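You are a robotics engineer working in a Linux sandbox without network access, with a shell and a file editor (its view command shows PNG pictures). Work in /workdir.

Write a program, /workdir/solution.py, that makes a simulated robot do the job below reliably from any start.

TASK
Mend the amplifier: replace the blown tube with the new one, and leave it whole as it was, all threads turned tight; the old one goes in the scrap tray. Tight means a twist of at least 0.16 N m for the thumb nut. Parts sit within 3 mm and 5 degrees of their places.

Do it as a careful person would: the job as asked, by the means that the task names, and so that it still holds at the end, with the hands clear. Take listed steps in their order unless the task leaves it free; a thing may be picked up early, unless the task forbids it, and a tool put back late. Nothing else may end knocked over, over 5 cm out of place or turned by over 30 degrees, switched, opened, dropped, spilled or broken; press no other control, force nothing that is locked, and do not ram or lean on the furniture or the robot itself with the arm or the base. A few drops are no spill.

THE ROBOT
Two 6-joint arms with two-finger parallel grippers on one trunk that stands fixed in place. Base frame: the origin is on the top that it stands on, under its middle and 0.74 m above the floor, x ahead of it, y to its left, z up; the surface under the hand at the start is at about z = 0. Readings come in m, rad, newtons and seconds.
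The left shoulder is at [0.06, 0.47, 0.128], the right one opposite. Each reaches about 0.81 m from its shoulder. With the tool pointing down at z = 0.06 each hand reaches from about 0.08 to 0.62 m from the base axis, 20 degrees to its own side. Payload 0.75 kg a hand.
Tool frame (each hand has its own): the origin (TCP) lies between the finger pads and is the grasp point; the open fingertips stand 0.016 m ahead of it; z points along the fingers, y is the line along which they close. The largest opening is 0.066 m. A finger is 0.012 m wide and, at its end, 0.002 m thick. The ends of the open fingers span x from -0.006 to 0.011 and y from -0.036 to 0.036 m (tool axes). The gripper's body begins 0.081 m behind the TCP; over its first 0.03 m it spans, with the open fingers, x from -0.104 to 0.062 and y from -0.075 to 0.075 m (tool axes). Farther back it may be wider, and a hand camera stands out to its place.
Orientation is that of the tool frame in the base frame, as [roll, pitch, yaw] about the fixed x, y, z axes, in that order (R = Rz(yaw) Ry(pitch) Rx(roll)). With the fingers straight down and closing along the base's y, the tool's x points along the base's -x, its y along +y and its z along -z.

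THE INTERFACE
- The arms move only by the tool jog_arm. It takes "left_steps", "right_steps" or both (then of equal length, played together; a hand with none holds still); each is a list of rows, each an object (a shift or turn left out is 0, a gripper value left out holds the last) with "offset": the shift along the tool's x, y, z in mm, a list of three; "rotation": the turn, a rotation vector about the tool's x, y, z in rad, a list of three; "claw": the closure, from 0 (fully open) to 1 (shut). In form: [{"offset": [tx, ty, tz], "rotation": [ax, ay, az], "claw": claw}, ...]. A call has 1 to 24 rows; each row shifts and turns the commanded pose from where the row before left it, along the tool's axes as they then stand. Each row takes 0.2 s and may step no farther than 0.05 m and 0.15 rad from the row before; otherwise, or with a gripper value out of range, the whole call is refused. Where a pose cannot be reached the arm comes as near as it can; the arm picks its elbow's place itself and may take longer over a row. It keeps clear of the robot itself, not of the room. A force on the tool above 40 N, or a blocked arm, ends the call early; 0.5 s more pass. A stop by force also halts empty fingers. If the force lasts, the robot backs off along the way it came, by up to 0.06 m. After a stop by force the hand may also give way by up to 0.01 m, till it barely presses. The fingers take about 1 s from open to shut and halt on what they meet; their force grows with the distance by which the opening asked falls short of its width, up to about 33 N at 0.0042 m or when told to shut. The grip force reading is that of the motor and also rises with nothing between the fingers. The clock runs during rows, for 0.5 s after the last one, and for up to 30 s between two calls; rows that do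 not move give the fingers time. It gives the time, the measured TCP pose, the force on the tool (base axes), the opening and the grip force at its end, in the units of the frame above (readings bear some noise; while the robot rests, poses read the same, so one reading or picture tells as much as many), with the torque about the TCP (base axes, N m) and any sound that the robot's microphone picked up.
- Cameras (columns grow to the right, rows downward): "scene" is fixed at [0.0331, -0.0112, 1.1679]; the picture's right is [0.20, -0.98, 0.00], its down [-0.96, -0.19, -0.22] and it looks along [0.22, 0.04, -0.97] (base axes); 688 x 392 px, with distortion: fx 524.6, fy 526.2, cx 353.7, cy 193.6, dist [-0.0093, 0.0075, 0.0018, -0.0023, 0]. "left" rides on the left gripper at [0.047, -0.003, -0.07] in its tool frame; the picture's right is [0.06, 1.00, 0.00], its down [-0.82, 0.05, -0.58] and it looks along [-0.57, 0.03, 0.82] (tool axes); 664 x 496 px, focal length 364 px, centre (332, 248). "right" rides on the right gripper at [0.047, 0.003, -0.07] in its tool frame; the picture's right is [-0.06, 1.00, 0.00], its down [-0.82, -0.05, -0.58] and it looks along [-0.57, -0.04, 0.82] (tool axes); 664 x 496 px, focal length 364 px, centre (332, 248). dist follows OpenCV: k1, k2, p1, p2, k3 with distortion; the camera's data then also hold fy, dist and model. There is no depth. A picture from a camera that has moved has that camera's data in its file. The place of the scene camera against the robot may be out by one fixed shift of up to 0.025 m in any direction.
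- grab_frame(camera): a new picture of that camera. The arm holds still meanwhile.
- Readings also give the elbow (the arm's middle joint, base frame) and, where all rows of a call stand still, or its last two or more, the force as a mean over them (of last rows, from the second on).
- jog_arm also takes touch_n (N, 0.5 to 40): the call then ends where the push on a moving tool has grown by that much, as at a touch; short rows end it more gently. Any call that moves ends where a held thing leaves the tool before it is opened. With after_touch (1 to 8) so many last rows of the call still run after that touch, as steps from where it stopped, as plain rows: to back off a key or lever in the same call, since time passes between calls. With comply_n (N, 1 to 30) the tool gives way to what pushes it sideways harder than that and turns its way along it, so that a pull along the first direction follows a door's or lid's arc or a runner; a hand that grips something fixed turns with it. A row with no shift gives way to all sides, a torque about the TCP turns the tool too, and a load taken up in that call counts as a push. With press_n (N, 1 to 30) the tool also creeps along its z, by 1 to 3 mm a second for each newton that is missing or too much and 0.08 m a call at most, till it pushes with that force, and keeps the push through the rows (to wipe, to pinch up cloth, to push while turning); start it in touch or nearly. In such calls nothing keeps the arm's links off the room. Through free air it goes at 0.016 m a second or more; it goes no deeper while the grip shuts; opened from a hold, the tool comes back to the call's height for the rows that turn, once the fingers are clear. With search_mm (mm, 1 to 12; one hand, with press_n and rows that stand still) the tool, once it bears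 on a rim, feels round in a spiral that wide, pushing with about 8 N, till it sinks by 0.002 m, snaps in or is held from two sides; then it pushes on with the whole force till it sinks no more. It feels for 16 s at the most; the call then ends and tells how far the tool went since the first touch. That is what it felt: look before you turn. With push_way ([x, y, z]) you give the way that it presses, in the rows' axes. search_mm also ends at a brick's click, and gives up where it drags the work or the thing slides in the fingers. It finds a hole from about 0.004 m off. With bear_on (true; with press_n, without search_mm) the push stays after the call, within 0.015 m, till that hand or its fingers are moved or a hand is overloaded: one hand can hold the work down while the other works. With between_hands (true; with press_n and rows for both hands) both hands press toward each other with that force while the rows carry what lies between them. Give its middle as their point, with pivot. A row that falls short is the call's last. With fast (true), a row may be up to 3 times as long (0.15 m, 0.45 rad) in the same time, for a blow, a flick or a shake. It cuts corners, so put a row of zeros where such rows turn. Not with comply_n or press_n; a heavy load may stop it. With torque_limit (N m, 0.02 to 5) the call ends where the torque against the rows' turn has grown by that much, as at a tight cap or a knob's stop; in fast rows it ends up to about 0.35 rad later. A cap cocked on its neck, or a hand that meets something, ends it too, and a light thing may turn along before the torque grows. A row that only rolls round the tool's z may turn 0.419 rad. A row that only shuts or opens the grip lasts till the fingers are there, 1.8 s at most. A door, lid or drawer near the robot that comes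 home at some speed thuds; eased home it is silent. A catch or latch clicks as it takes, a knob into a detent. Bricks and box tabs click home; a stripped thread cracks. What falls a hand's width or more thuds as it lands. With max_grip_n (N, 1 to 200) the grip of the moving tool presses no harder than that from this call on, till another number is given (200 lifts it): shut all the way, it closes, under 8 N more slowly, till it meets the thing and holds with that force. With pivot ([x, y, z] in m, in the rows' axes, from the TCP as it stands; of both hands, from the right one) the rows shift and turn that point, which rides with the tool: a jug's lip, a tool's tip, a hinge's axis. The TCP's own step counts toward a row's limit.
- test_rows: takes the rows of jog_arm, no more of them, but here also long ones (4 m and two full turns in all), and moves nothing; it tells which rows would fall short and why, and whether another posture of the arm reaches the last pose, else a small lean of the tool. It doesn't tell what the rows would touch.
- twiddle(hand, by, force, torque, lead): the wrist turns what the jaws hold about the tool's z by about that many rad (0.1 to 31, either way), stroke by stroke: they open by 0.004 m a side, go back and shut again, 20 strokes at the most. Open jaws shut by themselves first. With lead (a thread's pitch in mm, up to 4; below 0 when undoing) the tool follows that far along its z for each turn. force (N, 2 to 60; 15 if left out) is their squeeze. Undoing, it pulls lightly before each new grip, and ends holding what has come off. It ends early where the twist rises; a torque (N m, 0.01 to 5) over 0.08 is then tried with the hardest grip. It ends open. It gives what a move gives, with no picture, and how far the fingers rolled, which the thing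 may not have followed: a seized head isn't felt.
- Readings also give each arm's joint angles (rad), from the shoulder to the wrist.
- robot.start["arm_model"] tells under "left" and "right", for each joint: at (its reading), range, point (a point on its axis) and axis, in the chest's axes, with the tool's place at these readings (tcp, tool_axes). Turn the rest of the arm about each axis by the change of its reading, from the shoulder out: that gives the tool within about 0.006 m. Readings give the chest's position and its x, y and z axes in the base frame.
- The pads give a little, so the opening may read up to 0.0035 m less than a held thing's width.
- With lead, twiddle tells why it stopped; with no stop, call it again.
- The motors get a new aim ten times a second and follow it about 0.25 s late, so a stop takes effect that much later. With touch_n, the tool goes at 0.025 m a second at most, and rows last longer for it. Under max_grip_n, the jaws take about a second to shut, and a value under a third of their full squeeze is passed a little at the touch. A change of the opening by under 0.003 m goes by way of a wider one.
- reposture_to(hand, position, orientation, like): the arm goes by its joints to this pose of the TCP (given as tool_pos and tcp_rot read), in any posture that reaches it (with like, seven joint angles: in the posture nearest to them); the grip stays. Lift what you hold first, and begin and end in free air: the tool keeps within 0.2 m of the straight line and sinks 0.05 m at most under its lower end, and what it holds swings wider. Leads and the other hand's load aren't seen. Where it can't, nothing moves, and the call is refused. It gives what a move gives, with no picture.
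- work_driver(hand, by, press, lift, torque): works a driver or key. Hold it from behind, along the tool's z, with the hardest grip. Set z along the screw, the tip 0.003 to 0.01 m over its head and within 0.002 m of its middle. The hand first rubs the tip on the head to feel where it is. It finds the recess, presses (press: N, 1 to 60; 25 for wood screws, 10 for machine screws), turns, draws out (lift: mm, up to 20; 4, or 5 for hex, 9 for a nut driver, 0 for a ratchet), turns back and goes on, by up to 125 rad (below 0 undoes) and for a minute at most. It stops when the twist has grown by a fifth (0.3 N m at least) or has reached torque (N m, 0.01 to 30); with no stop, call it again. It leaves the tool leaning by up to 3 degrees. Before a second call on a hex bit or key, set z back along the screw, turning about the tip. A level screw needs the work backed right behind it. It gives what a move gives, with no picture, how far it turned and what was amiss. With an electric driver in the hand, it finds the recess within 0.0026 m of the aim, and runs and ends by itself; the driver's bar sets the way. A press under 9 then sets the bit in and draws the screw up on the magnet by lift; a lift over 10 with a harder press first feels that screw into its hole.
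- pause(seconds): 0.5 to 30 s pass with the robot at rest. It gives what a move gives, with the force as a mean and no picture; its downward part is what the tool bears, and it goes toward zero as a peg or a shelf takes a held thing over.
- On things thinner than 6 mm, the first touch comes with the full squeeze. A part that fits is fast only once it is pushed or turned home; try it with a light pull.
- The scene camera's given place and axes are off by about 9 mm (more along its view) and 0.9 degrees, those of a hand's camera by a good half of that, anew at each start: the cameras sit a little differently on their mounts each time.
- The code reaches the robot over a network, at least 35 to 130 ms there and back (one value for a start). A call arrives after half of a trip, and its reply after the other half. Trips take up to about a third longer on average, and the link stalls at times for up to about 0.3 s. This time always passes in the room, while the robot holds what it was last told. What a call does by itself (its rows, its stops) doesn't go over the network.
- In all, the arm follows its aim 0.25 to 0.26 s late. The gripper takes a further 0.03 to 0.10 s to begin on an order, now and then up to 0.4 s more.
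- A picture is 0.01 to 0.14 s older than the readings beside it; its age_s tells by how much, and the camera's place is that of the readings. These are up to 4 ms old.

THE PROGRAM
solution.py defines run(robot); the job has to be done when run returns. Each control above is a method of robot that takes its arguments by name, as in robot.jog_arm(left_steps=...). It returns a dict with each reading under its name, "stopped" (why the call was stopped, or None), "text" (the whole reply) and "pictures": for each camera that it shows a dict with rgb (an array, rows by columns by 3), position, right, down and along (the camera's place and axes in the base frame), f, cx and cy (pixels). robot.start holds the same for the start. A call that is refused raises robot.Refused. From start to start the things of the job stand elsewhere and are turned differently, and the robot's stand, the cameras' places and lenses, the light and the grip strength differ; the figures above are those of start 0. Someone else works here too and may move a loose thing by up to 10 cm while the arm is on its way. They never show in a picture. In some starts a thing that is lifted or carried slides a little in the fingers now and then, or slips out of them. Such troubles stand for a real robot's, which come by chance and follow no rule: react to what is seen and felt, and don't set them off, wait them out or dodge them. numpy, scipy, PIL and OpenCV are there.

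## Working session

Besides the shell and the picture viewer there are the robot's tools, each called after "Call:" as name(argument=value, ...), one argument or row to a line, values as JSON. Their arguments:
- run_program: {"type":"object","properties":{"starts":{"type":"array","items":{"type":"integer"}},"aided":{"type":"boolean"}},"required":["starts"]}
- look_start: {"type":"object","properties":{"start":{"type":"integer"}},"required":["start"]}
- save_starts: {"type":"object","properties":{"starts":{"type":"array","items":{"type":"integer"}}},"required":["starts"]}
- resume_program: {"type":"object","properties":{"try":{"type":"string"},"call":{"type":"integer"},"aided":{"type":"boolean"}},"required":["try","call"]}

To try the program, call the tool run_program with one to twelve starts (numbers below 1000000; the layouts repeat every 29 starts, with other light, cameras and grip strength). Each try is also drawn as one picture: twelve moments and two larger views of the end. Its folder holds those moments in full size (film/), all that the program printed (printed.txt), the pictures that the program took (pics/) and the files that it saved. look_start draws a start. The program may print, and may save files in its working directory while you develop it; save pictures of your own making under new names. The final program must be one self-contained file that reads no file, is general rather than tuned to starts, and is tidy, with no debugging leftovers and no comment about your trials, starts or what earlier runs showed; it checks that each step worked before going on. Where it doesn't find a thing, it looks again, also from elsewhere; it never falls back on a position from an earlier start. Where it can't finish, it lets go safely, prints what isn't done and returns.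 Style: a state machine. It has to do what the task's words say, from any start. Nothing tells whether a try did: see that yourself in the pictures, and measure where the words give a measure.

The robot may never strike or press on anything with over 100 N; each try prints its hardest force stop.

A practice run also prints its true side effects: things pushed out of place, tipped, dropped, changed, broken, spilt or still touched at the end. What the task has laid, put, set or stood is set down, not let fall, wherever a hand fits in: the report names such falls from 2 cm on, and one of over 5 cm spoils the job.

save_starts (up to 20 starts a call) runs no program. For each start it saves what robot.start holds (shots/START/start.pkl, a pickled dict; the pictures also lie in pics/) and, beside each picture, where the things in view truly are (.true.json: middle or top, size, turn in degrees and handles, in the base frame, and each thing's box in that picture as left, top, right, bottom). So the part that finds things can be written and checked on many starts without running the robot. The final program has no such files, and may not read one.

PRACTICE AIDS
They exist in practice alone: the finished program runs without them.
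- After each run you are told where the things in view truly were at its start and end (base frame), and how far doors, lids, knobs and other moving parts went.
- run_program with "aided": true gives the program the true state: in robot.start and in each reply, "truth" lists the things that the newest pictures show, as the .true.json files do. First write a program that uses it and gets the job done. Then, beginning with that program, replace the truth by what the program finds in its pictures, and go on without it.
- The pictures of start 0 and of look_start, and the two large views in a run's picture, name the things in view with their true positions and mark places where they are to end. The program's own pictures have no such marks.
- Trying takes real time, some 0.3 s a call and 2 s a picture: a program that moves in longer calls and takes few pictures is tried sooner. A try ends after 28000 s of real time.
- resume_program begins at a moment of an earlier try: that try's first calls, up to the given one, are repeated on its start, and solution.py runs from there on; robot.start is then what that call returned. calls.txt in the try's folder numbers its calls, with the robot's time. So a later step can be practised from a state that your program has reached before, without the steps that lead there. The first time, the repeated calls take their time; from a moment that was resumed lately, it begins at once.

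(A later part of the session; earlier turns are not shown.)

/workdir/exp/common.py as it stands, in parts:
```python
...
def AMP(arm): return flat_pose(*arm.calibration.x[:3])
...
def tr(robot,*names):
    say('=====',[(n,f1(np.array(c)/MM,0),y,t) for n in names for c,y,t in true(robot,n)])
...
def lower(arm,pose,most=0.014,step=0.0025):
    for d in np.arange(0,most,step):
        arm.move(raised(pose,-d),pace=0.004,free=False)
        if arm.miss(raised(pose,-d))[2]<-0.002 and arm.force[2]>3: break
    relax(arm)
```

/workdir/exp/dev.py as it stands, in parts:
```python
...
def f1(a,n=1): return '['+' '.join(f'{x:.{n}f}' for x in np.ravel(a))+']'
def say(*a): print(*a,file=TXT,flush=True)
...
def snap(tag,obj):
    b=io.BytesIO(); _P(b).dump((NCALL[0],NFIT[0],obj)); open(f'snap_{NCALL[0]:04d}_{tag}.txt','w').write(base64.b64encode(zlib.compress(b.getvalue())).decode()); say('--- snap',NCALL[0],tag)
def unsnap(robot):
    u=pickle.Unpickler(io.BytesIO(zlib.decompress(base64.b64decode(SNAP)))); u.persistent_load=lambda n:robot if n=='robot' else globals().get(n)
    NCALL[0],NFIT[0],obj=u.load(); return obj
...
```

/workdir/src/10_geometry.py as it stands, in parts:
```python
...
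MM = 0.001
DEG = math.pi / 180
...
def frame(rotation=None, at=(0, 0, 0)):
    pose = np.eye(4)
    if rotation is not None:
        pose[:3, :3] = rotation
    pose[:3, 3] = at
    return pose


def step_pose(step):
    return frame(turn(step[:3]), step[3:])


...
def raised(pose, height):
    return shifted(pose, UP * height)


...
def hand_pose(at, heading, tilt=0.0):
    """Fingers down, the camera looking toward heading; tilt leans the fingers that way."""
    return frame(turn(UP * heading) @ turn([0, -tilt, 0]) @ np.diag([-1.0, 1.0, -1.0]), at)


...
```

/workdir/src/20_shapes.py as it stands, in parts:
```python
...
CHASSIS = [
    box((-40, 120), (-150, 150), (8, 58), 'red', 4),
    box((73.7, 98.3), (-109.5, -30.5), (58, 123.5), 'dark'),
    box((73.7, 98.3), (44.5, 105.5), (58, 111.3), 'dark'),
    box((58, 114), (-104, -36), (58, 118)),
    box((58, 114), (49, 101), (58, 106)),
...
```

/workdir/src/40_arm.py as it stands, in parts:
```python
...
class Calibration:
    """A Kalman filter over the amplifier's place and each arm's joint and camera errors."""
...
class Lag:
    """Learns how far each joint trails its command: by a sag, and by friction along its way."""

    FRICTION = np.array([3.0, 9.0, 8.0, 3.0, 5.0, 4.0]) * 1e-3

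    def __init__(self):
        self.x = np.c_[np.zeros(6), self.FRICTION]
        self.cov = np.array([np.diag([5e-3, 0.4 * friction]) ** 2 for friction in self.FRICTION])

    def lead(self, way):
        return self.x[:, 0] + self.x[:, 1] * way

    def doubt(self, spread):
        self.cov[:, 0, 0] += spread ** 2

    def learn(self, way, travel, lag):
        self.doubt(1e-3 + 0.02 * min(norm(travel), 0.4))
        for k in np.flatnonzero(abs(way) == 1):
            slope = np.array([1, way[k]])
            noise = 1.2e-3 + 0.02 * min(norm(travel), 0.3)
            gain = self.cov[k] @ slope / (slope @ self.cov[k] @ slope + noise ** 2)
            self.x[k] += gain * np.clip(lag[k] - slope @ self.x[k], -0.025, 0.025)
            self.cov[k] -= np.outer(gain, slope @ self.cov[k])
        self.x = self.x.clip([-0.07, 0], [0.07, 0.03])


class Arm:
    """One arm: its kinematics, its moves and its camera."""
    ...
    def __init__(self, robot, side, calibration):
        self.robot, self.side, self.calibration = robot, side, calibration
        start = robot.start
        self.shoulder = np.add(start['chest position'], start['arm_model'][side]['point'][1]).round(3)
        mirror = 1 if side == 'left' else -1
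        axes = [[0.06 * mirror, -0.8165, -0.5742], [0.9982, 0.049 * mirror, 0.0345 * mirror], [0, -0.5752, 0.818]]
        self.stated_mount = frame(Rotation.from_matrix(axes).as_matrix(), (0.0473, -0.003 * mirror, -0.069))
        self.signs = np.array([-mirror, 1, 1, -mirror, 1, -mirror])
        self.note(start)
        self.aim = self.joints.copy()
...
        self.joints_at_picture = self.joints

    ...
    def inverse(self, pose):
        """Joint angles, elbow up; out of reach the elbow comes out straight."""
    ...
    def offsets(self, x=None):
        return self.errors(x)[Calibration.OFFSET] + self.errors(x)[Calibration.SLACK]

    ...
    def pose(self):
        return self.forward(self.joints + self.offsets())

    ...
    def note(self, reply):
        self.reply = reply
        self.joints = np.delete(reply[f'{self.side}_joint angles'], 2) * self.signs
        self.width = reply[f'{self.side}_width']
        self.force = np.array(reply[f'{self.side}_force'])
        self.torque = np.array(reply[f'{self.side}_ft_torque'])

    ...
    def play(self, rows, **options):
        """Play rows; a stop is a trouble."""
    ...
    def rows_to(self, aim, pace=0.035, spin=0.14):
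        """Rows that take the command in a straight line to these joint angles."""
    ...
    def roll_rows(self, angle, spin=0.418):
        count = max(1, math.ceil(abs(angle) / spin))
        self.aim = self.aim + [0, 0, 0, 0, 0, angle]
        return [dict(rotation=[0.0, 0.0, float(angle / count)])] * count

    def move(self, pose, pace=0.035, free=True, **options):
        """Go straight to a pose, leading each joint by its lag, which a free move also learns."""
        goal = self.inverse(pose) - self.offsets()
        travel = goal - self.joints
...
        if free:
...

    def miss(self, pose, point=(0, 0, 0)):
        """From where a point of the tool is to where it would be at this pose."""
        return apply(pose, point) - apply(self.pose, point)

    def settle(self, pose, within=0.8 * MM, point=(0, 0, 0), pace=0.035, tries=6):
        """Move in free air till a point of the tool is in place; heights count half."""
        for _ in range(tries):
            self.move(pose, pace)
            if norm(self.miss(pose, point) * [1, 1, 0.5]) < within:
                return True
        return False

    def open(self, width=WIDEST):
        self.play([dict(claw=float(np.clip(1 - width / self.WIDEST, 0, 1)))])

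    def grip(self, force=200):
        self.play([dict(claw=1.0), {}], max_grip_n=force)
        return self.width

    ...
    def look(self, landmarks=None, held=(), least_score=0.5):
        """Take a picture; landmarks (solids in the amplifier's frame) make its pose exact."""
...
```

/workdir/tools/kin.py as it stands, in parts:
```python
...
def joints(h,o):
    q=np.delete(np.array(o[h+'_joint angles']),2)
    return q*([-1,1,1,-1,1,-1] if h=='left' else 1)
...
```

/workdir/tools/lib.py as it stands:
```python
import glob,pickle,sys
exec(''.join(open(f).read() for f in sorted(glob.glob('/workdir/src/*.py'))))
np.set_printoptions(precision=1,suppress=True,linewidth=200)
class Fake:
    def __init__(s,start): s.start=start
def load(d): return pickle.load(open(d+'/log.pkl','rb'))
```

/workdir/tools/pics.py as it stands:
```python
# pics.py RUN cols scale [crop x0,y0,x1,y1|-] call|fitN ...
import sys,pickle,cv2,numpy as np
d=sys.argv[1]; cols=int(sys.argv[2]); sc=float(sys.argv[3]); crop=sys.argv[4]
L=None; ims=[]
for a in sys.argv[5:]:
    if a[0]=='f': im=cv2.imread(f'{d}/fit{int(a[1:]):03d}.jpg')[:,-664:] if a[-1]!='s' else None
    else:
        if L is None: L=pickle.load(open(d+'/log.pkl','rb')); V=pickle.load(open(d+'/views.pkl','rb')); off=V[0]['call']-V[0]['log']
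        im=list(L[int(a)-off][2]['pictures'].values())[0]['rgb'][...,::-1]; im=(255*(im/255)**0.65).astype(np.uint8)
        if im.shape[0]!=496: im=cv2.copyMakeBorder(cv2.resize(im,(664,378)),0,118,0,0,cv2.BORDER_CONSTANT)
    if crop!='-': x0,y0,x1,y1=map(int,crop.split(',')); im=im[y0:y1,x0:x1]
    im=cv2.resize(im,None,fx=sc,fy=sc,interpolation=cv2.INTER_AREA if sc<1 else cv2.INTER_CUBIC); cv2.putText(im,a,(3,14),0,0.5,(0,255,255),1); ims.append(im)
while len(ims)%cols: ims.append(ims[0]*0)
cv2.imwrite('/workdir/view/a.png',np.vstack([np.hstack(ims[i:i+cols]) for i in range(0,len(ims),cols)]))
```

View /workdir/view/a.png

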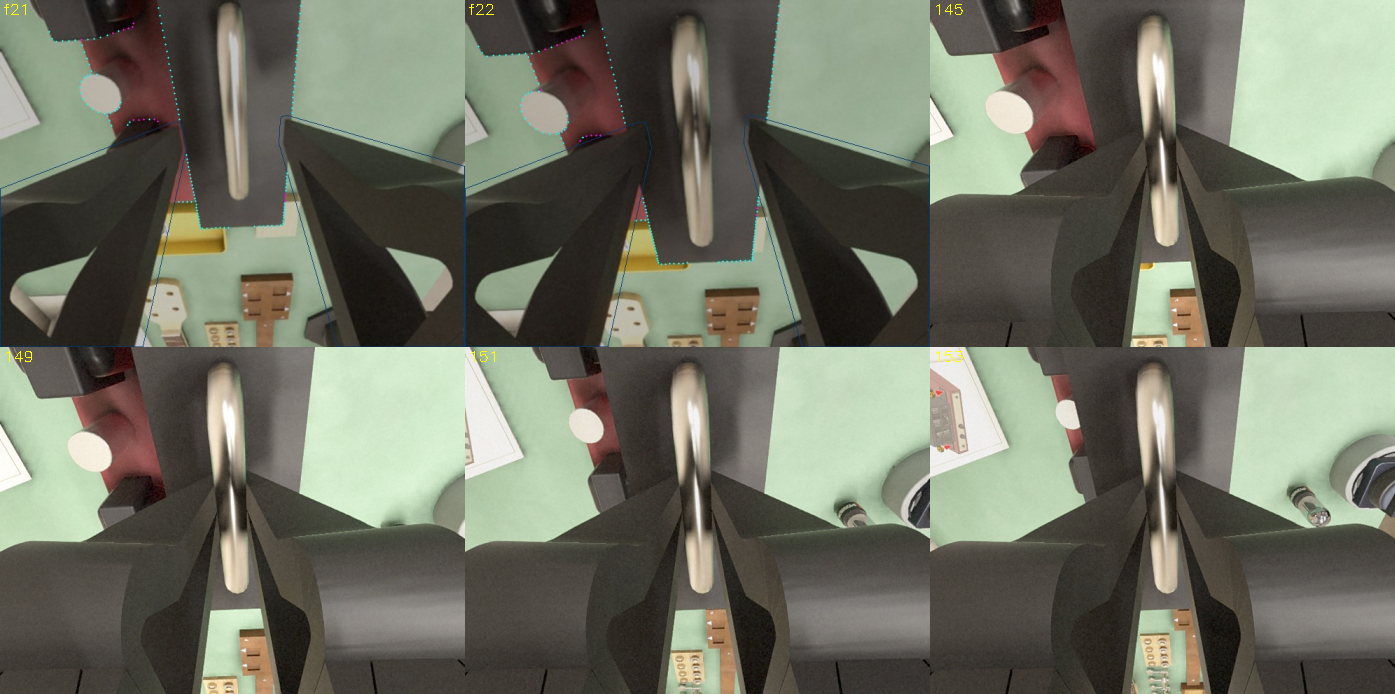

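```bash
cd /workdir && python3 - <<'E'
p='src/40_arm.py'; s=open(p).read()
a=s.index("    def move(self"); b=s.index("    def miss(")
s=s[:a]+'''    def move(self, pose, pace=0.035, free=True, **options):
        """Go straight to a pose, leading each joint by its lag, which a free move also learns."""
        goal = self.inverse(pose) - self.offsets()
        travel = goal - self.joints
        way = np.sign(travel) * (abs(travel) > 1.0e-3)
        ahead = goal + self.lag.lead(way)
        self.play(self.rows_to(ahead, pace) + [{}] + self.rows_to(goal + self.lag.lead(0.3 * way)), **options)
        if free:
            self.lag.learn(way, travel, ahead - self.joints)

'''+s[b:]
s=s.replace("self.aim, self.way = self.joints.copy(), np.zeros(6)","self.aim = self.joints.copy()").replace("self.lag, self.way = Lag(), np.zeros(6)","self.lag = Lag()")
open(p,'w').write(s)
p='exp/common.py'; s=open(p).read()
s=s.replace("arm.way*=0; ","").replace("[2]<-0.0025: break","[2]<-0.002 and arm.force[2]>3: break")
open(p,'w').write(s)
E
cat > exp/e9.py <<'E'
def run(robot):
    cal,R,L,marks=unsnap(robot); arm=R; marks=CHASSIS
    C=lambda z:hand_pose((0.15,-0.2,z),math.pi/2)
    arm.move(C(.29),0.02); arm.move(C(0.14),0.02); arm.look(); lower(arm,C(0.124)); arm.open(0.05); arm.look(); tr(robot,'tube cage')
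    arm.move(C(.17)); arm.look(); arm.move(C(.27)); arm.look(marks)
    P=lambda x,y,z,hd,t=0:AMP(R)@hand_pose((x,y,z),hd,t)
    for p in ((0.04,0,.25,1.57),(0.04,0,.25,0),(0.02,0,.21,0,.5),(0,0,.2,0),(0,0,.2,3.0),(0,0,.2,1.57),(0,0,.17,1.57),(0,0,.17,0)):
        arm.move(P(*p)); say('miss',f1(arm.miss(P(*p))/MM)); arm.look(marks)
    tr(robot,*{t['name'] for t in (robot.truth['things'] if isinstance(robot.truth,dict) else robot.truth) if 'tube' in t['name']})
    robot.grab_frame(camera='scene')
    snap('overtube',(cal,R,L,marks))
    for z in (.15,.13,.13,.13): arm.move(P(0,0,z,0),0.01); say('miss',f1(arm.miss(P(0,0,z,0))/MM))
    arm.look(marks); arm.grip(15); arm.look(marks)
    for z in (.134,.138,.142,.146,.15,.16,.18):
        arm.move(P(0,0,z,0),0.004,free=False)
        if z in (.142,.16,.18): arm.look(marks); tr(robot,'blown tube')
    snap('tubeout',(cal,R,L,marks))
E
tools/build e9 runs/012_start0/snap_0153_cageup.txt; cat > tools/show <<'E'
#!/bin/bash
# show [RUN] : compact dev log
cat ${1:-$(/workdir/tools/last)}/dev.txt | cut -c1-260 | sed "s/'thumb nut', //g; s/max_grip_n/g/; s/push_way=[^]]*]//; s/ jog / /; s/look\/look //; s/ ([0-9.]*s)//; s/score //"
E
chmod +x tools/show
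```

```text
(no output)
```

Call:
resume_program(
  try="012_start0",
  call=153,
  aided=true,
)

```text
start 0: the program ran to its end; ended at 373 s after 47 calls; force stops 0; side effects: amp blown is still touched; picture: runs/013_start0/film.png
truly, at the start (base frame, m): tube cage middle [0.297, -0.13, 0.123], turned -90.0 degrees; new tube middle [0.092, 0.037, 0.043], turned -19.0 degrees; thumb nut middle [0.297, -0.004, 0.068], turned -90.0 degrees; thumb nut middle [0.297, -0.256, 0.068], turned -90.0 degrees; scrap tray inside top [0.392, 0.105, 0.004], turned -90.0 degrees; tuner washer middle [0.338, 0.455, 0.016], turned 90.0 degrees; tuner washer middle [0.338, 0.495, 0.016], turned 90.0 degrees; tuner nut middle [0.376, 0.455, 0.012], turned 90.0 degrees; tuner nut middle [0.376, 0.495, 0.012], turned 90.0 degrees; tube amplifier middle [0.331, -0.13, 0.062], turned -90.0 degrees; peg board middle [0.357, 0.515, 0.01], turned -90.0 degrees; bass tuner middle [0.365, 0.637, 0.027], turned -90.0 degrees; bass neck middle [0.467, 0.516, 0.016], turned -90.0 degrees; bass tuner middle [0.365, 0.691, 0.027], turned -90.0 degrees; amplifier leaflet middle [0.624, -0.275, 0.133], turned -89.0 degrees; bass neck leaflet middle [0.641, 0.51, 0.133], turned -90.0 degrees
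truly, at the end (base frame, m): tube cage middle [0.142, -0.2, 0.065], turned -90.0 degrees; rectifier tube middle [0.297, -0.186, 0.102], turned -90.0 degrees; new tube middle [0.092, 0.037, 0.043], turned -19.0 degrees; thumb nut middle [0.166, 0.158, 0.008], turned -68.0 degrees; thumb nut middle [0.292, -0.345, 0.008], turned 100.0 degrees; blown tube middle [0.299, -0.129, 0.146], turned -90.0 degrees; scrap tray inside top [0.392, 0.105, 0.004], turned -90.0 degrees; tube amplifier middle [0.33, -0.13, 0.062], turned -90.0 degrees; tube rest middle [0.247, 0.095, 0.01], turned -90.0 degrees; tuner washer middle [0.338, 0.455, 0.016], turned 90.0 degrees; scrap tray middle [0.392, 0.105, 0.016], turned -90.0 degrees; tuner washer middle [0.338, 0.495, 0.016], turned 90.0 degrees; tuner nut middle [0.376, 0.455, 0.012], turned 90.0 degrees; tuner nut middle [0.376, 0.495, 0.012], turned 90.0 degrees; peg board middle [0.357, 0.515, 0.01], turned -90.0 degrees; amplifier leaflet middle [0.624, -0.275, 0.133], turned -89.0 degrees
```

```bash
cd /workdir; tools/last; tools/show
```

```text
/workdir/runs/013_start0
#154 t312 r 11 | [148.6 -201.6 286.7][0.1 0.1] hd 89.9 F[1 2 -1] Tz-0.02 w6.3
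#155 t314 r 10 | [152.3 -199.6 142.3][0.3 -0.3] hd 90.2 F[0 1 -3] Tz-0.01 w6.3
#157 t317 r 8 | [148.9 -200.9 123.9][-0.3 -0.0] hd 89.7 F[0 -3 -3] Tz0.02 w6.3
#158 t318 r 4 | [148.8 -198.6 121.9][0.0 0.1] hd 89.7 F[0 -0 4] Tz-0.01 w6.3
#159 t320 r 3 | [148.9 -198.4 122.0][0.4 -0.0] hd 89.7 F[-1 -0 6] Tz-0.04 w6.3
#160 t321 r 1 | [148.9 -198.4 122.0][0.4 -0.0] hd 89.7 F[-1 -0 -1] Tz-0.02 w6.3
#161 t322 r 1 | [148.9 -198.4 122.0][0.4 -0.0] hd 89.4 F[0 -0 -0] Tz-0.01 w49.8
===== [('tube cage', '[142 -200 65]', -90.0, 0)]
#163 t324 r 4 | [148.6 -199.9 168.3][-0.3 -0.0] hd 89.8 F[-0 2 -1] Tz-0.05 w49.8
#165 t326 r 5 | [147.2 -201.6 271.6][0.7 -0.1] hd 90.3 F[0 1 -0] Tz0.00 w49.8
#166   fit23 0.94 n 17 chi 0.3
#167 t328 r 8 | [347.8 -128.8 251.2][0.1 0.1] hd 89.8 F[-3 -4 -3] Tz0.00 w49.8
miss [-3.4 1.3 -1.2]
#168   fit24 0.86 n 76 chi 0.5
#169 t332 r 14 | [343.3 -125.3 248.3][0.1 0.5] hd 0.2 F[0 -0 0] Tz0.01 w49.8
miss [1.2 -2.0 1.7]
#170   fit25 0.85 n 91 chi 1.1
#171 t334 r 6 | [323.9 -126.9 208.1][-0.6 -28.2] hd -0.3 F[2 4 1] Tz-0.06 w49.8
miss [0.6 -0.6 1.9]
#172   fit26 0.85 n 94 chi 0.6
#173 t336 r 6 | [304.1 -128.2 202.1][0.4 -0.1] hd 0.1 F[-0 -0 -0] Tz0.02 w49.8
miss [0.6 0.8 -2.1]
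#174   fit27 0.80 n 114 chi 0.7
#175 t342 r 24 | [305.9 -127.3 201.4][0.1 -0.4] hd 171.5 F[-1 -1 -0] Tz-0.04 w49.8
miss [-1.2 -0.1 -1.4]
#176   fit28 0.81 n 61 chi 0.8
#177 t346 r 13 | [305.0 -127.3 199.3][0.0 0.1] hd 90.1 F[0 1 1] Tz-0.05 w49.8
miss [-0.4 -0.2 0.7]
#178   fit29 0.84 n 87 chi 2.3
#179 t348 r 3 | [305.3 -128.8 170.7][0.1 -0.3] hd 89.8 F[-2 -2 -0] Tz0.03 w49.8
miss [-0.8 1.2 -0.7]
#180   fit30 0.97 n 94 chi 0.3
#181 t351 r 14 | [304.3 -127.6 170.1][-0.0 0.3] hd -0.0 F[-2 -4 -3] Tz0.02 w49.8
miss [0.2 0.0 -0.1]
#182   fit31 0.77 n 89 chi 0.9
===== [('blown tube', '[297 -130 102]', -90.0, 0), ('tube cage', '[142 -200 65]', -90.0, 0), ('rectifier tube', '[297 -186 102]', -90.0, 0), ('new tube', '[92 37 43]', -19.0, 0), ('tube rest', '[247 95 10]', -90.0, 0), ('tube amplifier', '[330 -130 62]', -90.0
--- snap 183 overtube
#184 t354 r 5 | [303.9 -128.0 149.6][0.0 -0.1] hd -0.0 F[-1 -2 0] Tz-0.01 w49.8
miss [0.6 0.5 0.4]
#185 t355 r 5 | [304.0 -127.0 132.6][0.2 -0.0] hd -0.1 F[0 2 1] Tz0.01 w49.8
miss [0.5 -0.6 -2.6]
#186 t356 r 3 | [303.9 -128.0 128.3][-0.1 0.0] hd 0.2 F[-2 -1 -1] Tz0.04 w49.8
miss [0.6 0.5 1.7]
#187 t358 r 3 | [304.2 -126.6 131.4][0.0 0.1] hd 0.1 F[-2 -3 -1] Tz0.01 w49.8
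miss [0.3 -0.9 -1.4]
#188   fit32 0.61 n 53 chi 0.4
#189 t360 r 2 g=15 | [305.1 -126.2 130.7][0.0 -0.0] hd 0.1 F[-1 -2 2] Tz-0.01 w27.9 heard: pop
#190   fit33 0.65 n 45 chi 1.5
#191 t362 r 4 | [305.5 -127.3 131.4][-0.0 0.1] hd -0.3 F[1 0 3] Tz0.04 w27.9 heard: snap
#192 t363 r 4 | [305.6 -127.2 136.1][-0.1 0.2] hd 0.0 F[-1 -1 -2] Tz0.06 w27.9 heard: pop
#193 t365 r 4 | [305.7 -127.4 139.0][-0.4 0.2] hd -0.2 F[-1 -1 -2] Tz0.02 w27.9
#194   fit34 0.66 n 49 chi 1.3
===== [('blown tube', '[297 -130 109]', -90.0, 0)]
#195 t367 r 5 | [306.4 -125.4 142.8][-0.1 0.1] hd -0.1 F[2 4 1] Tz-0.01 w27.9
#196 t368 r 4 | [305.3 -126.8 143.2][-0.5 0.4] hd -0.1 F[2 2 -0] Tz0.05 w27.9
#197 t370 r 6 | [305.5 -126.2 153.8][-0.5 0.5] hd 0.0 F[1 3 -1] Tz0.05 w27.9
#198   fit35 0.76 n 87 chi 1.0
===== [('blown tube', '[298 -129 124]', -90.0, 0)]
#199 t373 r 8 | [305.5 -126.0 174.4][-0.5 0.5] hd -0.1 F[2 2 -1] Tz-0.05 w27.9
#200   fit36 0.81 n 109 chi 1.1
===== [('blown tube', '[299 -129 146]', -90.0, 0)]
--- snap 200 tubeout
```

```bash
cd /workdir && python3 tools/pics.py runs/013_start0 3 0.75 - 170 172 174 176 178 182 188 198 200
```

```text
(no output)
```

View /workdir/view/a.png

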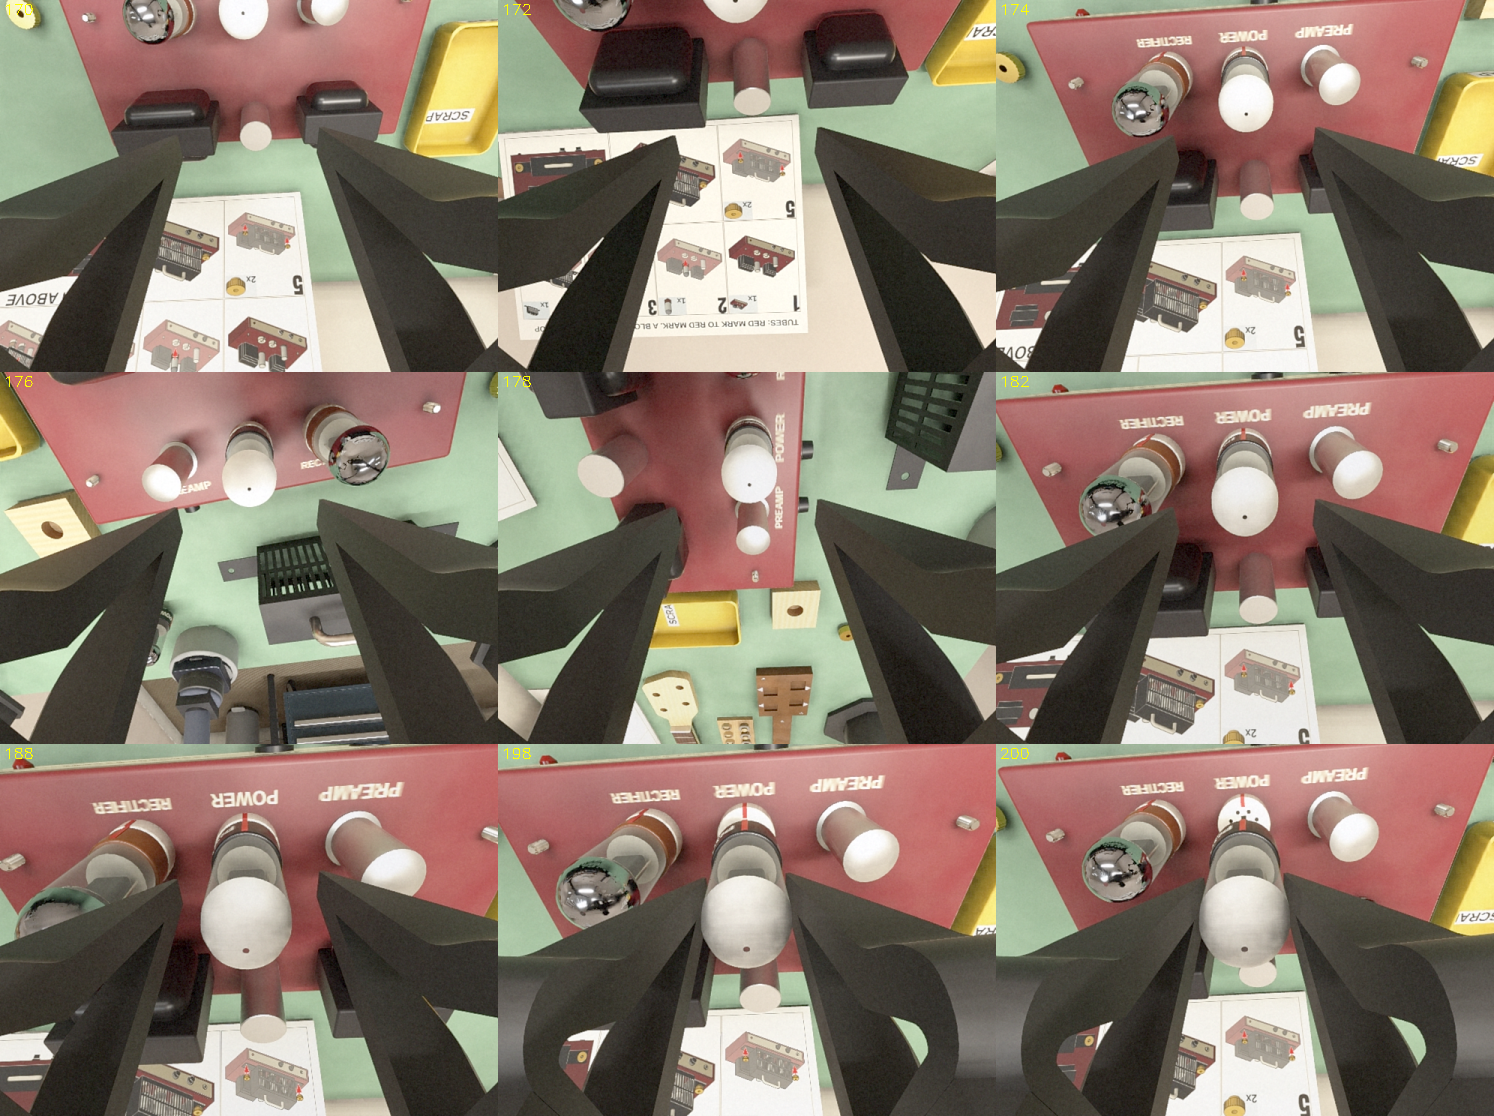

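```bash
cd /workdir && cat > exp/e10.py <<'E'
def run(robot):
    cal,R,L,marks=unsnap(robot); arm=R; marks=CHASSIS
    P=lambda x,y,z,hd,t=0:AMP(R)@hand_pose((x*MM,y*MM,z*MM),hd*DEG,t)
    L.open(); L.move(AMP(R)@hand_pose((-0.03,0.2,0.22),-1.4,0.6)); L.look(marks); L.move(AMP(R)@hand_pose((-0.03,0.09,0.16),-1.3,0.9)); L.look(marks)
    for dx,dy,hd in ((0,0,0),(0,2,0),(-2,0,0),(0,0,8),(0,-4,0),(0,0,-16),(4,0,0)):
        say('=======',dx,dy,hd)
        arm.settle(P(dx+.5,dy+.5,152,hd),pace=0.01,tries=3)
        for z in (144,138,130):
            arm.move(P(dx+.5,dy+.5,z,hd),0.004,free=False)
            if arm.force[2]>9: break
        L.look(); tr(robot,'blown tube')
        if arm.pose[2,3]>0.133:
            arm.play([{}]*8,press_n=12,search_mm=5); L.look(); tr(robot,'blown tube')
        arm.move(raised(arm.pose,0.155-arm.pose[2,3]),0.005,free=False)
E
tools/build e10 runs/013_start0/snap_0200_tubeout.txt
```

```text
(no output)
```

Call:
resume_program(
  try="013_start0",
  call=200,
  aided=true,
)

```text
start 0: the program ran to its end; ended at 401 s after 12 calls; force stops 0; side effects: amp blown is still touched; picture: runs/014_start0/film.png
truly, at the start (base frame, m): tube cage middle [0.297, -0.13, 0.123], turned -90.0 degrees; new tube middle [0.092, 0.037, 0.043], turned -19.0 degrees; thumb nut middle [0.297, -0.004, 0.068], turned -90.0 degrees; thumb nut middle [0.297, -0.256, 0.068], turned -90.0 degrees; scrap tray inside top [0.392, 0.105, 0.004], turned -90.0 degrees; tuner washer middle [0.338, 0.455, 0.016], turned 90.0 degrees; tuner washer middle [0.338, 0.495, 0.016], turned 90.0 degrees; tuner nut middle [0.376, 0.455, 0.012], turned 90.0 degrees; tuner nut middle [0.376, 0.495, 0.012], turned 90.0 degrees; tube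 amplifier middle [0.331, -0.13, 0.062], turned -90.0 degrees; peg board middle [0.357, 0.515, 0.01], turned -90.0 degrees; bass tuner middle [0.365, 0.637, 0.027], turned -90.0 degrees; bass neck middle [0.467, 0.516, 0.016], turned -90.0 degrees; bass tuner middle [0.365, 0.691, 0.027], turned -90.0 degrees; amplifier leaflet middle [0.624, -0.275, 0.133], turned -89.0 degrees; bass neck leaflet middle [0.641, 0.51, 0.133], turned -90.0 degrees
truly, at the end (base frame, m): tube cage middle [0.142, -0.2, 0.065], turned -90.0 degrees; rectifier tube middle [0.297, -0.186, 0.102], turned -90.0 degrees; new tube middle [0.092, 0.037, 0.043], turned -19.0 degrees; thumb nut middle [0.166, 0.158, 0.008], turned -68.0 degrees; blown tube middle [0.297, -0.13, 0.102], turned -86.0 degrees; scrap tray inside top [0.392, 0.105, 0.004], turned -90.0 degrees; tube amplifier middle [0.33, -0.13, 0.062], turned -90.0 degrees; tube rest middle [0.247, 0.095, 0.01], turned -90.0 degrees; scrap tray middle [0.392, 0.105, 0.016], turned -90.0 degrees; amplifier leaflet middle [0.624, -0.275, 0.133], turned -89.0 degrees
]*8,press_n=12,search_mm=5); L.look(); tr(robot,'blown tube')
    ~~~~~~~~^^^^^^^^^^^^^^^^^^^^^^^^^^^^^^^
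  File "solution.py", line 581, in play
    raise Trouble(f'the {self.side} hand was stopped: {self.reply["stopped"]}')
<run_path>.Trouble: the right hand was stopped: stopped in row 8 (right hand): it sank and bears again, or is held from two sides; the commanded pose is now the measured one
```

```bash
cd /workdir; tools/last; tools/show
```

```text
/workdir/runs/014_start0
#201 t374 l 1 | [246.2 349.4 267.9][-8.2 -14.2] hd -29.1 F[-0 -0 -0] Tz0.04 w65.9
#202 t377 l 12 | [277.4 73.1 212.6][-32.8 -5.4] hd -80.1 F[-0 1 -0] Tz-0.04 w65.9
#203   fit37 0.71 n 53 chi 0.9
#204 t379 l 6 | [276.4 -34.8 154.7][-48.7 -13.9] hd -74.0 F[-0 1 -1] Tz-0.05 w65.9
#205   fit38 0.50 n 28 chi 1.2
======= 0 0 0
#206 t382 r 6 | [306.1 -125.8 154.5][0.4 -0.2] hd 0.2 F[0 1 1] Tz0.01 w27.9
#207 t383 r 3 | [305.1 -127.3 151.3][0.1 -0.0] hd 0.1 F[-0 1 1] Tz0.01 w27.9
#208 t384 r 3 | [304.4 -127.5 151.3][-0.0 0.1] hd -0.0 F[-2 -4 -2] Tz0.01 w27.9
#209 t386 r 6 | [303.7 -125.6 142.9][0.1 0.0] hd 0.3 F[-1 -2 1] Tz0.00 w27.9
#210 t388 r 5 | [305.6 -124.3 142.9][0.6 -0.3] hd 0.2 F[1 2 11] Tz0.01 w27.9
===== [('blown tube', '[298 -126 113]', -90.0, 1)]
#212 t401 r 8 press_n=12 search_mm=5 | [303.4 -127.9 127.3][1.7 -0.8] hd -0.0 F[0 0 3] Tz-0.01 w27.9 the right tool went since the first touch: [-0.0014, -0.0037, -0.0149] heard: snap stopped in row 8 (right hand): it sank and bears again, or is held from 
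Traceback (most recent call last):
  File "solution.py", line 772, in run
    try: _run(Rec(robot))
         ~~~~^^^^^^^^^^^^
  File "solution.py", line 702, in run
    arm.play([{}]*8,press_n=12,search_mm=5); L.look(); tr(robot,'blown tube')
    ~~~~~~~~^^^^^^^^^^^^^^^^^^^^^^^^^^^^^^^
  File "solution.py", line 581, in play
    raise Trouble(f'the {self.side} hand was stopped: {self.reply["stopped"]}')
<run_path>.Trouble: the right hand was stopped: stopped in row 8 (right hand): it sank and bears again, or is held from two sides; the commanded pose is now the measured one
```

```bash
cd /workdir && cat > exp/e11.py <<'E'
def run(robot):
    cal=Calibration(); arm=Arm(robot,'right',cal); out=[]
    arm.move(hand_pose((0.25,-0.25,0.24),0)); q0=arm.aim.copy()
    def go(tag,*ds):
        arm.play([r for d in ds for r in arm.rows_to(q0+d*1e-3)]); out.append((tag,np.ones(6)*ds[-1],(arm.joints-q0)*1e3,arm.force))
    for d in (0,0,4,8,12,16,20,20,20,20,16,12,8,4,0,-4,-8,-12,-16,-20,-20,-20,-20,-16,-12,-8,-4,0,0,0): go('s',d)
    rng=np.random.default_rng(0); F=Lag.FRICTION*1e3
    for name,pat in (('a',(2.4,-2.1,1.8,-1.5,1.2,-.9,.6,0)),('b',(2,2,-1.6,-1.6,1.3,1.3,-1,-1,.7,.7,0)),('c',(0,)*8)):
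        for k in range(8):
            g=rng.uniform(-15,15,6); go(name,*[g+F*p for p in pat])
    pickle.dump(out,open('steps.pkl','wb'))
E
tools/build e11; python3 tools/pics.py runs/014_start0 3 0.75 - 203 205 211
```

```text
(no output)
```

Call:
run_program(
  starts=[0,4],
  aided=true,
)

```text
start 0: the program ran to its end; ended at 87 s after 55 calls; force stops 0; side effects: none; picture: runs/015_start0/film.png
truly, at the start (base frame, m): tube cage middle [0.297, -0.13, 0.123], turned -90.0 degrees; new tube middle [0.092, 0.037, 0.043], turned -19.0 degrees; thumb nut middle [0.297, -0.004, 0.068], turned -90.0 degrees; thumb nut middle [0.297, -0.256, 0.068], turned -90.0 degrees; scrap tray inside top [0.392, 0.105, 0.004], turned -90.0 degrees; tuner washer middle [0.338, 0.455, 0.016], turned 90.0 degrees; tuner washer middle [0.338, 0.495, 0.016], turned 90.0 degrees; tuner nut middle [0.376, 0.455, 0.012], turned 90.0 degrees; tuner nut middle [0.376, 0.495, 0.012], turned 90.0 degrees; tube amplifier middle [0.331, -0.13, 0.062], turned -90.0 degrees; peg board middle [0.357, 0.515, 0.01], turned -90.0 degrees; bass tuner middle [0.365, 0.637, 0.027], turned -90.0 degrees; bass neck middle [0.467, 0.516, 0.016], turned -90.0 degrees; bass tuner middle [0.365, 0.691, 0.027], turned -90.0 degrees; amplifier leaflet middle [0.624, -0.275, 0.133], turned -89.0 degrees; bass neck leaflet middle [0.641, 0.51, 0.133], turned -90.0 degrees
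truly, at the end (base frame, m): tube cage middle [0.297, -0.13, 0.123], turned -90.0 degrees; rectifier tube middle [0.297, -0.186, 0.102], turned -90.0 degrees; new tube middle [0.092, 0.037, 0.043], turned -19.0 degrees; thumb nut middle [0.297, -0.004, 0.068], turned -90.0 degrees; thumb nut middle [0.297, -0.256, 0.068], turned -90.0 degrees; blown tube middle [0.297, -0.13, 0.102], turned -90.0 degrees; scrap tray inside top [0.392, 0.105, 0.004], turned -90.0 degrees; tube amplifier middle [0.331, -0.13, 0.062], turned -90.0 degrees; tuner washer middle [0.338, 0.455, 0.016], turned 90.0 degrees; tuner washer middle [0.338, 0.495, 0.016], turned 90.0 degrees; tuner nut middle [0.376, 0.455, 0.012], turned 90.0 degrees; tuner nut middle [0.376, 0.495, 0.012], turned 90.0 degrees; peg board middle [0.357, 0.515, 0.01], turned -90.0 degrees; bass tuner middle [0.365, 0.637, 0.027], turned -90.0 degrees; bass neck middle [0.467, 0.516, 0.016], turned -90.0 degrees; bass tuner middle [0.365, 0.691, 0.027], turned -90.0 degrees

start 4: the program ran to its end; ended at 85 s after 55 calls; force stops 0; side effects: none; picture: runs/015_start4/film.png
truly, at the start (base frame, m): tube cage middle [0.247, -0.08, 0.123], turned -90.0 degrees; rectifier tube middle [0.247, -0.136, 0.102], turned -90.0 degrees; new tube middle [0.091, 0.033, 0.016], turned -6.0 degrees; thumb nut middle [0.247, 0.046, 0.068], turned -90.0 degrees; thumb nut middle [0.247, -0.206, 0.068], turned -90.0 degrees; blown tube middle [0.247, -0.08, 0.102], turned -90.0 degrees; scrap tray inside top [0.342, 0.155, 0.004], turned -90.0 degrees; tube amplifier middle [0.281, -0.08, 0.062], turned -90.0 degrees; scrap tray middle [0.342, 0.155, 0.016], turned -90.0 degrees; tube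 rest middle [0.11, 0.133, 0.01], turned -96.0 degrees; amplifier leaflet middle [0.53, -0.051, 0.133], turned -88.0 degrees
truly, at the end (base frame, m): tube cage middle [0.247, -0.08, 0.123], turned -90.0 degrees; rectifier tube middle [0.247, -0.136, 0.102], turned -90.0 degrees; new tube middle [0.091, 0.033, 0.016], turned -6.0 degrees; thumb nut middle [0.247, 0.046, 0.068], turned -90.0 degrees; thumb nut middle [0.247, -0.206, 0.068], turned -90.0 degrees; blown tube middle [0.247, -0.08, 0.102], turned -90.0 degrees; scrap tray inside top [0.342, 0.155, 0.004], turned -90.0 degrees; tube amplifier middle [0.281, -0.08, 0.062], turned -90.0 degrees; scrap tray middle [0.342, 0.155, 0.016], turned -90.0 degrees; tube rest middle [0.11, 0.133, 0.01], turned -96.0 degrees; amplifier leaflet middle [0.53, -0.051, 0.133], turned -88.0 degrees
```

```bash
cd /workdir; python3 - <<'E'
import pickle,numpy as np
A=[pickle.load(open(f'runs/015_start{k}/steps.pkl','rb')) for k in (0,4)]
f=lambda v:' '.join('%4.0f'%x for x in v)
for a,b in zip(*A):
    if a[0]=='s': print('%3.0f'%a[1][0],'|',f(a[2]),'|',f(b[2]))
for t in 'abc':
    for X in A:
        E=np.array([x[2]-x[1] for x in X if x[0]==t]); print(t,E.mean(0).round(1),E.std(0).round(1))
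E
```

```text
  0 |   12    2   -1   -3    1   11 |    2   -0    1   -1    1    3
  0 |   12    2   -1   -3    1   11 |    2   -0    1    1    1    3
  4 |   10    2    1    1    3   11 |    2   -0    6    2   -1    3
  8 |   10    6    1    2   10   11 |    2   -1   10    8    1    5
 12 |   17    7    5    4   11   18 |    9    2   10    8    8   14
 16 |   19    9   10    8   11   18 |   18    4   15    9   10   23
 20 |   21   16   13   16   17   20 |   18   11   19   15   15   23
 20 |   21   16   13   16   17   20 |   18   11   19   15   17   23
 20 |   21   16   13   16   17   20 |   18   13   19   15   17   23
 20 |   21   16   15   16   17   20 |   18   13   19   15   17   23
 16 |   21   16   15   16   17   20 |   16   13   19   16   17   19
 12 |   19   16   15    9   15   18 |   15   13   19   11   15   17
  8 |   17   16   15    6   11   14 |   13   13   19    9   10   14
  4 |   12   13   13    6    8   11 |    6   11   17    6    4    9
  0 |    5    7    6    1    3    4 |    1    7   15    4    3    3
 -4 |    5    7    1   -6    1    4 |   -3    2    8   -1   -4   -4
 -8 |   -4    6   -2   -6   -1   -5 |   -8   -1    6   -3   -9   -9
-12 |   -9   -1   -6  -10   -8  -10 |  -13   -5    1   -4   -9  -14
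-16 |   -9   -3   -9  -20  -13  -10 |  -13  -10   -4  -17  -13  -14
-20 |  -13   -8  -11  -20  -16  -15 |  -18  -10   -9  -17  -15  -21
-20 |  -14   -8  -13  -20  -16  -15 |  -18  -10  -11  -17  -15  -21
-20 |  -14   -8  -13  -20  -16  -15 |  -18  -10  -11  -18  -15  -21
-20 |  -14   -8  -13  -20  -16  -15 |  -18  -10  -11  -18  -15  -21
-16 |  -14   -8  -14  -20  -18  -14 |  -18  -12  -11  -18  -16  -21
-12 |   -6  -10  -14  -20  -16   -7 |  -18  -12  -13  -15  -13  -17
 -8 |   -6  -10   -9  -13  -13   -7 |  -13  -12  -13  -10  -11  -12
 -4 |    1   -8   -9  -10   -6    2 |   -6  -12   -9  -10   -6   -4
  0 |    3   -8   -4   -8   -4    4 |   -5  -10   -4   -1   -6   -2
  0 |    3   -8   -4   -8   -4    4 |   -5  -10   -2   -1   -6   -2
  0 |    3   -8   -4   -8   -4    4 |   -5  -10   -2   -1   -6   -2
a [ 2.5  2.7  1.9 -3.2 -0.2  0.3] [2.6 3.5 3.7 1.4 2.3 3.2]
a [-0.5 -0.7  3.9  1.1 -0.4  0.1] [0.9 1.2 2.6 0.6 1.4 2.5]
b [ 2.6  2.9  1.1 -1.5  0.2  1.1] [2.3 3.6 4.2 1.3 2.3 3.6]
b [ 1.5 -1.5  4.6 -0.  -0.2  2.8] [1.3 2.1 1.4 1.3 1.4 2.3]
c [ 3.2  8.9 -3.4 -1.3 -2.5  1.7] [1.9 4.5 5.3 2.8 2.9 2.1]
c [-0.2  2.8  1.2  1.6 -1.5  1.5] [3.  4.  6.1 3.2 3.3 4.4]
```

View /workdir/view/a.png

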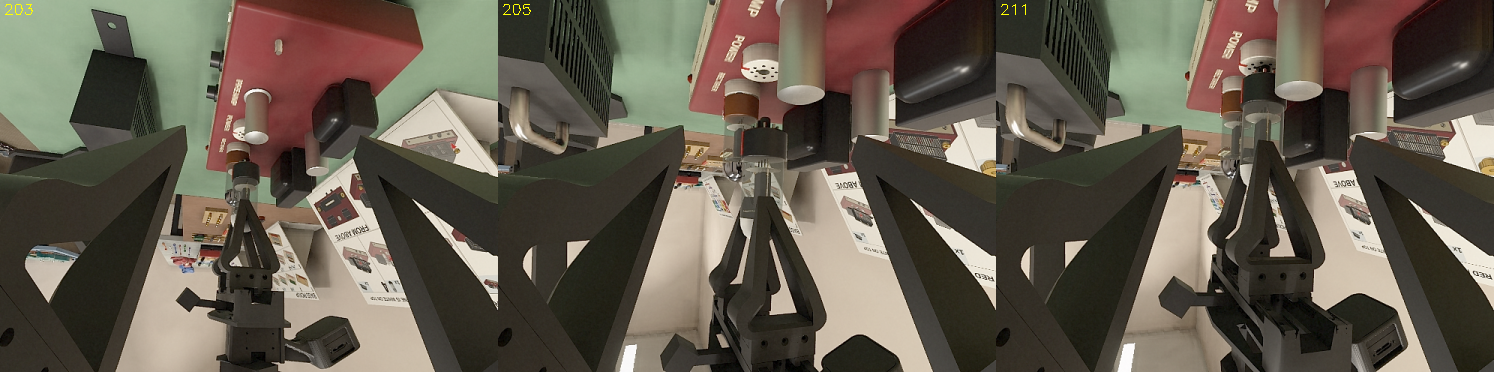

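```bash
cd /workdir; cat > tools/t12.py <<'E'
exec(open('/workdir/tools/lib.py').read())
def play_op(A,f):
    q=A[0].copy(); out=[]
    for a in A: q=np.clip(q,a-f,a+f); out.append(q)
    return np.array(out)
for d in ('015_start0','015_start4'):
  L=load('runs/'+d); s=L[0][2]
  for name,ro,rr,ra in (('none',0,0,0),('row 1mm',1,0,0),('row .1mm',.1,0,0),('rot 1e-3',0,1e-3,0),('rot 1e-2',0,1e-2,0),('abs 1mm',0,0,1)):
    arm=Arm(Fake(s),'right',Calibration()); C=frame(Rotation.from_euler('xyz',s['right_tcp_rot']).as_matrix(),s['right_tool_pos']); A=[];idx=[];Q=[]
    rd=lambda v,k:np.round(np.array(v,float)/k)*k if k else np.array(v,float)
    for n,kw,o in L[1:]:
        for r in kw['right_steps']:
            C=C@step_pose(np.r_[rd(r.get('rotation',[0,0,0]),rr),rd(r.get('offset',[0,0,0]),ro)*MM]); A.append(arm.inverse(frame(C[:3,:3],rd(C[:3,3],ra*MM))))
        arm.note(o); idx.append(len(A)-1); Q.append(arm.joints)
    A=np.array(A);Q=np.array(Q); fs=np.arange(0,14,.5)*1e-3
    for sl in (slice(3,31),slice(47,None)):
        S=np.array([(play_op(A,f)[idx]-Q)[sl].std(0) for f in fs]); print(d,name,S.min(0)*1e3,fs[S.argmin(0)]*1e3,end='  ')
    print()
E
python3 tools/t12.py
```

```text
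015_start0 none [1.7 1.7 1.4 1.9 1.5 2. ] [1.5 8.5 6.  3.  3.5 1. ]  015_start0 none [1.5 1.6 0.7 1.6 2.2 1.3] [1.  5.5 6.  2.5 2.  2. ]  
015_start0 row 1mm [4.7 2.4 1.7 2.  3.5 4.9] [0.  6.5 4.  3.  7.  0. ]  015_start0 row 1mm [2.3 2.3 0.8 1.6 2.5 2.4] [2.  6.  6.  2.5 2.  3. ]  
015_start0 row .1mm [1.8 1.7 1.4 1.9 1.6 2.1] [1.5 8.5 6.5 3.  3.  1. ]  015_start0 row .1mm [1.6 1.6 0.7 1.6 2.3 1.3] [1.  5.5 6.5 2.5 2.  2. ]  
015_start0 rot 1e-3 [1.7 1.5 1.3 1.9 1.6 2. ] [1.5 8.5 6.  3.  3.5 1. ]  015_start0 rot 1e-3 [1.5 1.7 0.9 1.7 2.2 1.4] [1.  5.5 6.5 2.5 2.  1.5]  
015_start0 rot 1e-2 [5.8 3.4 2.6 9.3 4.9 6.4] [ 7.5 12.5  3.   0.  10.5  7. ]  015_start0 rot 1e-2 [1.9 2.8 1.1 2.9 2.4 3.8] [1.  4.5 7.5 4.  2.5 3. ]  
015_start0 abs 1mm [2.1 2.  1.6 1.9 1.9 2.3] [2.  8.  6.  3.  3.5 1. ]  015_start0 abs 1mm [1.9 1.9 1.6 1.6 1.9 1.1] [1.5 4.5 6.5 2.5 2.5 3. ]  
015_start4 none [1.8 1.6 2.  2.2 1.8 3.1] [2.5 8.  6.  3.  3.5 1. ]  015_start4 none [1.9 0.7 1.2 2.  1.5 2.1] [2.5 6.  7.  2.5 3.  3.5]  
015_start4 row 1mm [5.5 2.  3.4 2.1 4.3 7.7] [0.  6.5 4.5 3.  7.  0. ]  015_start4 row 1mm [2.2 1.2 1.2 2.1 2.1 2.1] [3.5 7.  7.  2.5 3.  5. ]  
015_start4 row .1mm [1.8 1.6 2.  2.2 1.8 3.1] [2.5 8.  6.5 3.  3.5 1. ]  015_start4 row .1mm [1.9 0.7 1.2 2.1 1.4 2. ] [2.5 6.  7.  2.5 3.  3.5]  
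015_start4 rot 1e-3 [2.  1.4 2.  2.4 1.6 3.2] [2.5 8.5 6.  3.5 3.5 0.5]  015_start4 rot 1e-3 [1.9 0.8 1.3 1.9 1.5 2.3] [2.5 5.5 7.  3.  3.  3.5]  
015_start4 rot 1e-2 [4.8 3.7 4.3 8.4 6.3 3.8] [ 8.  12.   3.5  0.  10.   4.5]  015_start4 rot 1e-2 [2.5 1.9 1.5 2.8 1.3 3.9] [2.  4.  9.  3.5 3.5 5. ]  
015_start4 abs 1mm [2.1 1.3 2.4 2.2 2.1 3.4] [2.5 8.5 6.5 3.  4.  0.5]  015_start4 abs 1mm [1.8 0.8 1.5 2.  1.3 2.6] [2.5 6.  8.  2.5 3.5 3. ]  
```

```bash
cd /workdir
cat >> exp/common.py <<'E'
def feel(arm,n=8,**kw):
    try: arm.play([{}]*n,**kw)
    except Trouble: pass
E
cat > exp/e10.py <<'E'
def run(robot):
    cal,R,L,marks=unsnap(robot); arm=R; marks=CHASSIS
    P=lambda x,y,z,hd,t=0:AMP(R)@hand_pose((x*MM,y*MM,z*MM),hd*DEG,t)
    def T(): R.look(); tr(robot,'blown tube')
    arm.grip(200)
    for dx,dy,hd in ((0,0,0),(0,0,8),(0,0,-16),(3,0,0)):
        say('=======',dx,dy,hd)
        arm.settle(P(dx-.5,dy+.5,147,hd),pace=0.01,tries=3); T()
        feel(arm,press_n=12,search_mm=5); T()
        if (dx,hd)==(0,0):
            for a in (0.2,-0.4,0.2+0.06): arm.play(arm.roll_rows(a,0.1)); T()
            arm.open(0.04); T()
            arm.settle(P(-.5,.5,130,0),pace=0.01,tries=3); arm.grip(200)
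        arm.move(raised(arm.pose,0.155-arm.pose[2,3]),0.005,free=False)
E
sed -i 's/FRICTION = np.array(\[3.0, 9.0, 8.0, 3.0, 5.0, 4.0\])/FRICTION = np.array([2.5, 7.5, 6.5, 3.0, 3.5, 2.5])/' src/40_arm.py
sed -i 's/cut -c1-260/cut -c1-400/; s/s\/score \/\//s\/score \/\/; s\/; the commanded pose.*\/\/; s\/the [a-z]* tool went since the first touch\/went\//' tools/show
tools/build e10 runs/013_start0/snap_0200_tubeout.txt
```

```text
(no output)
```

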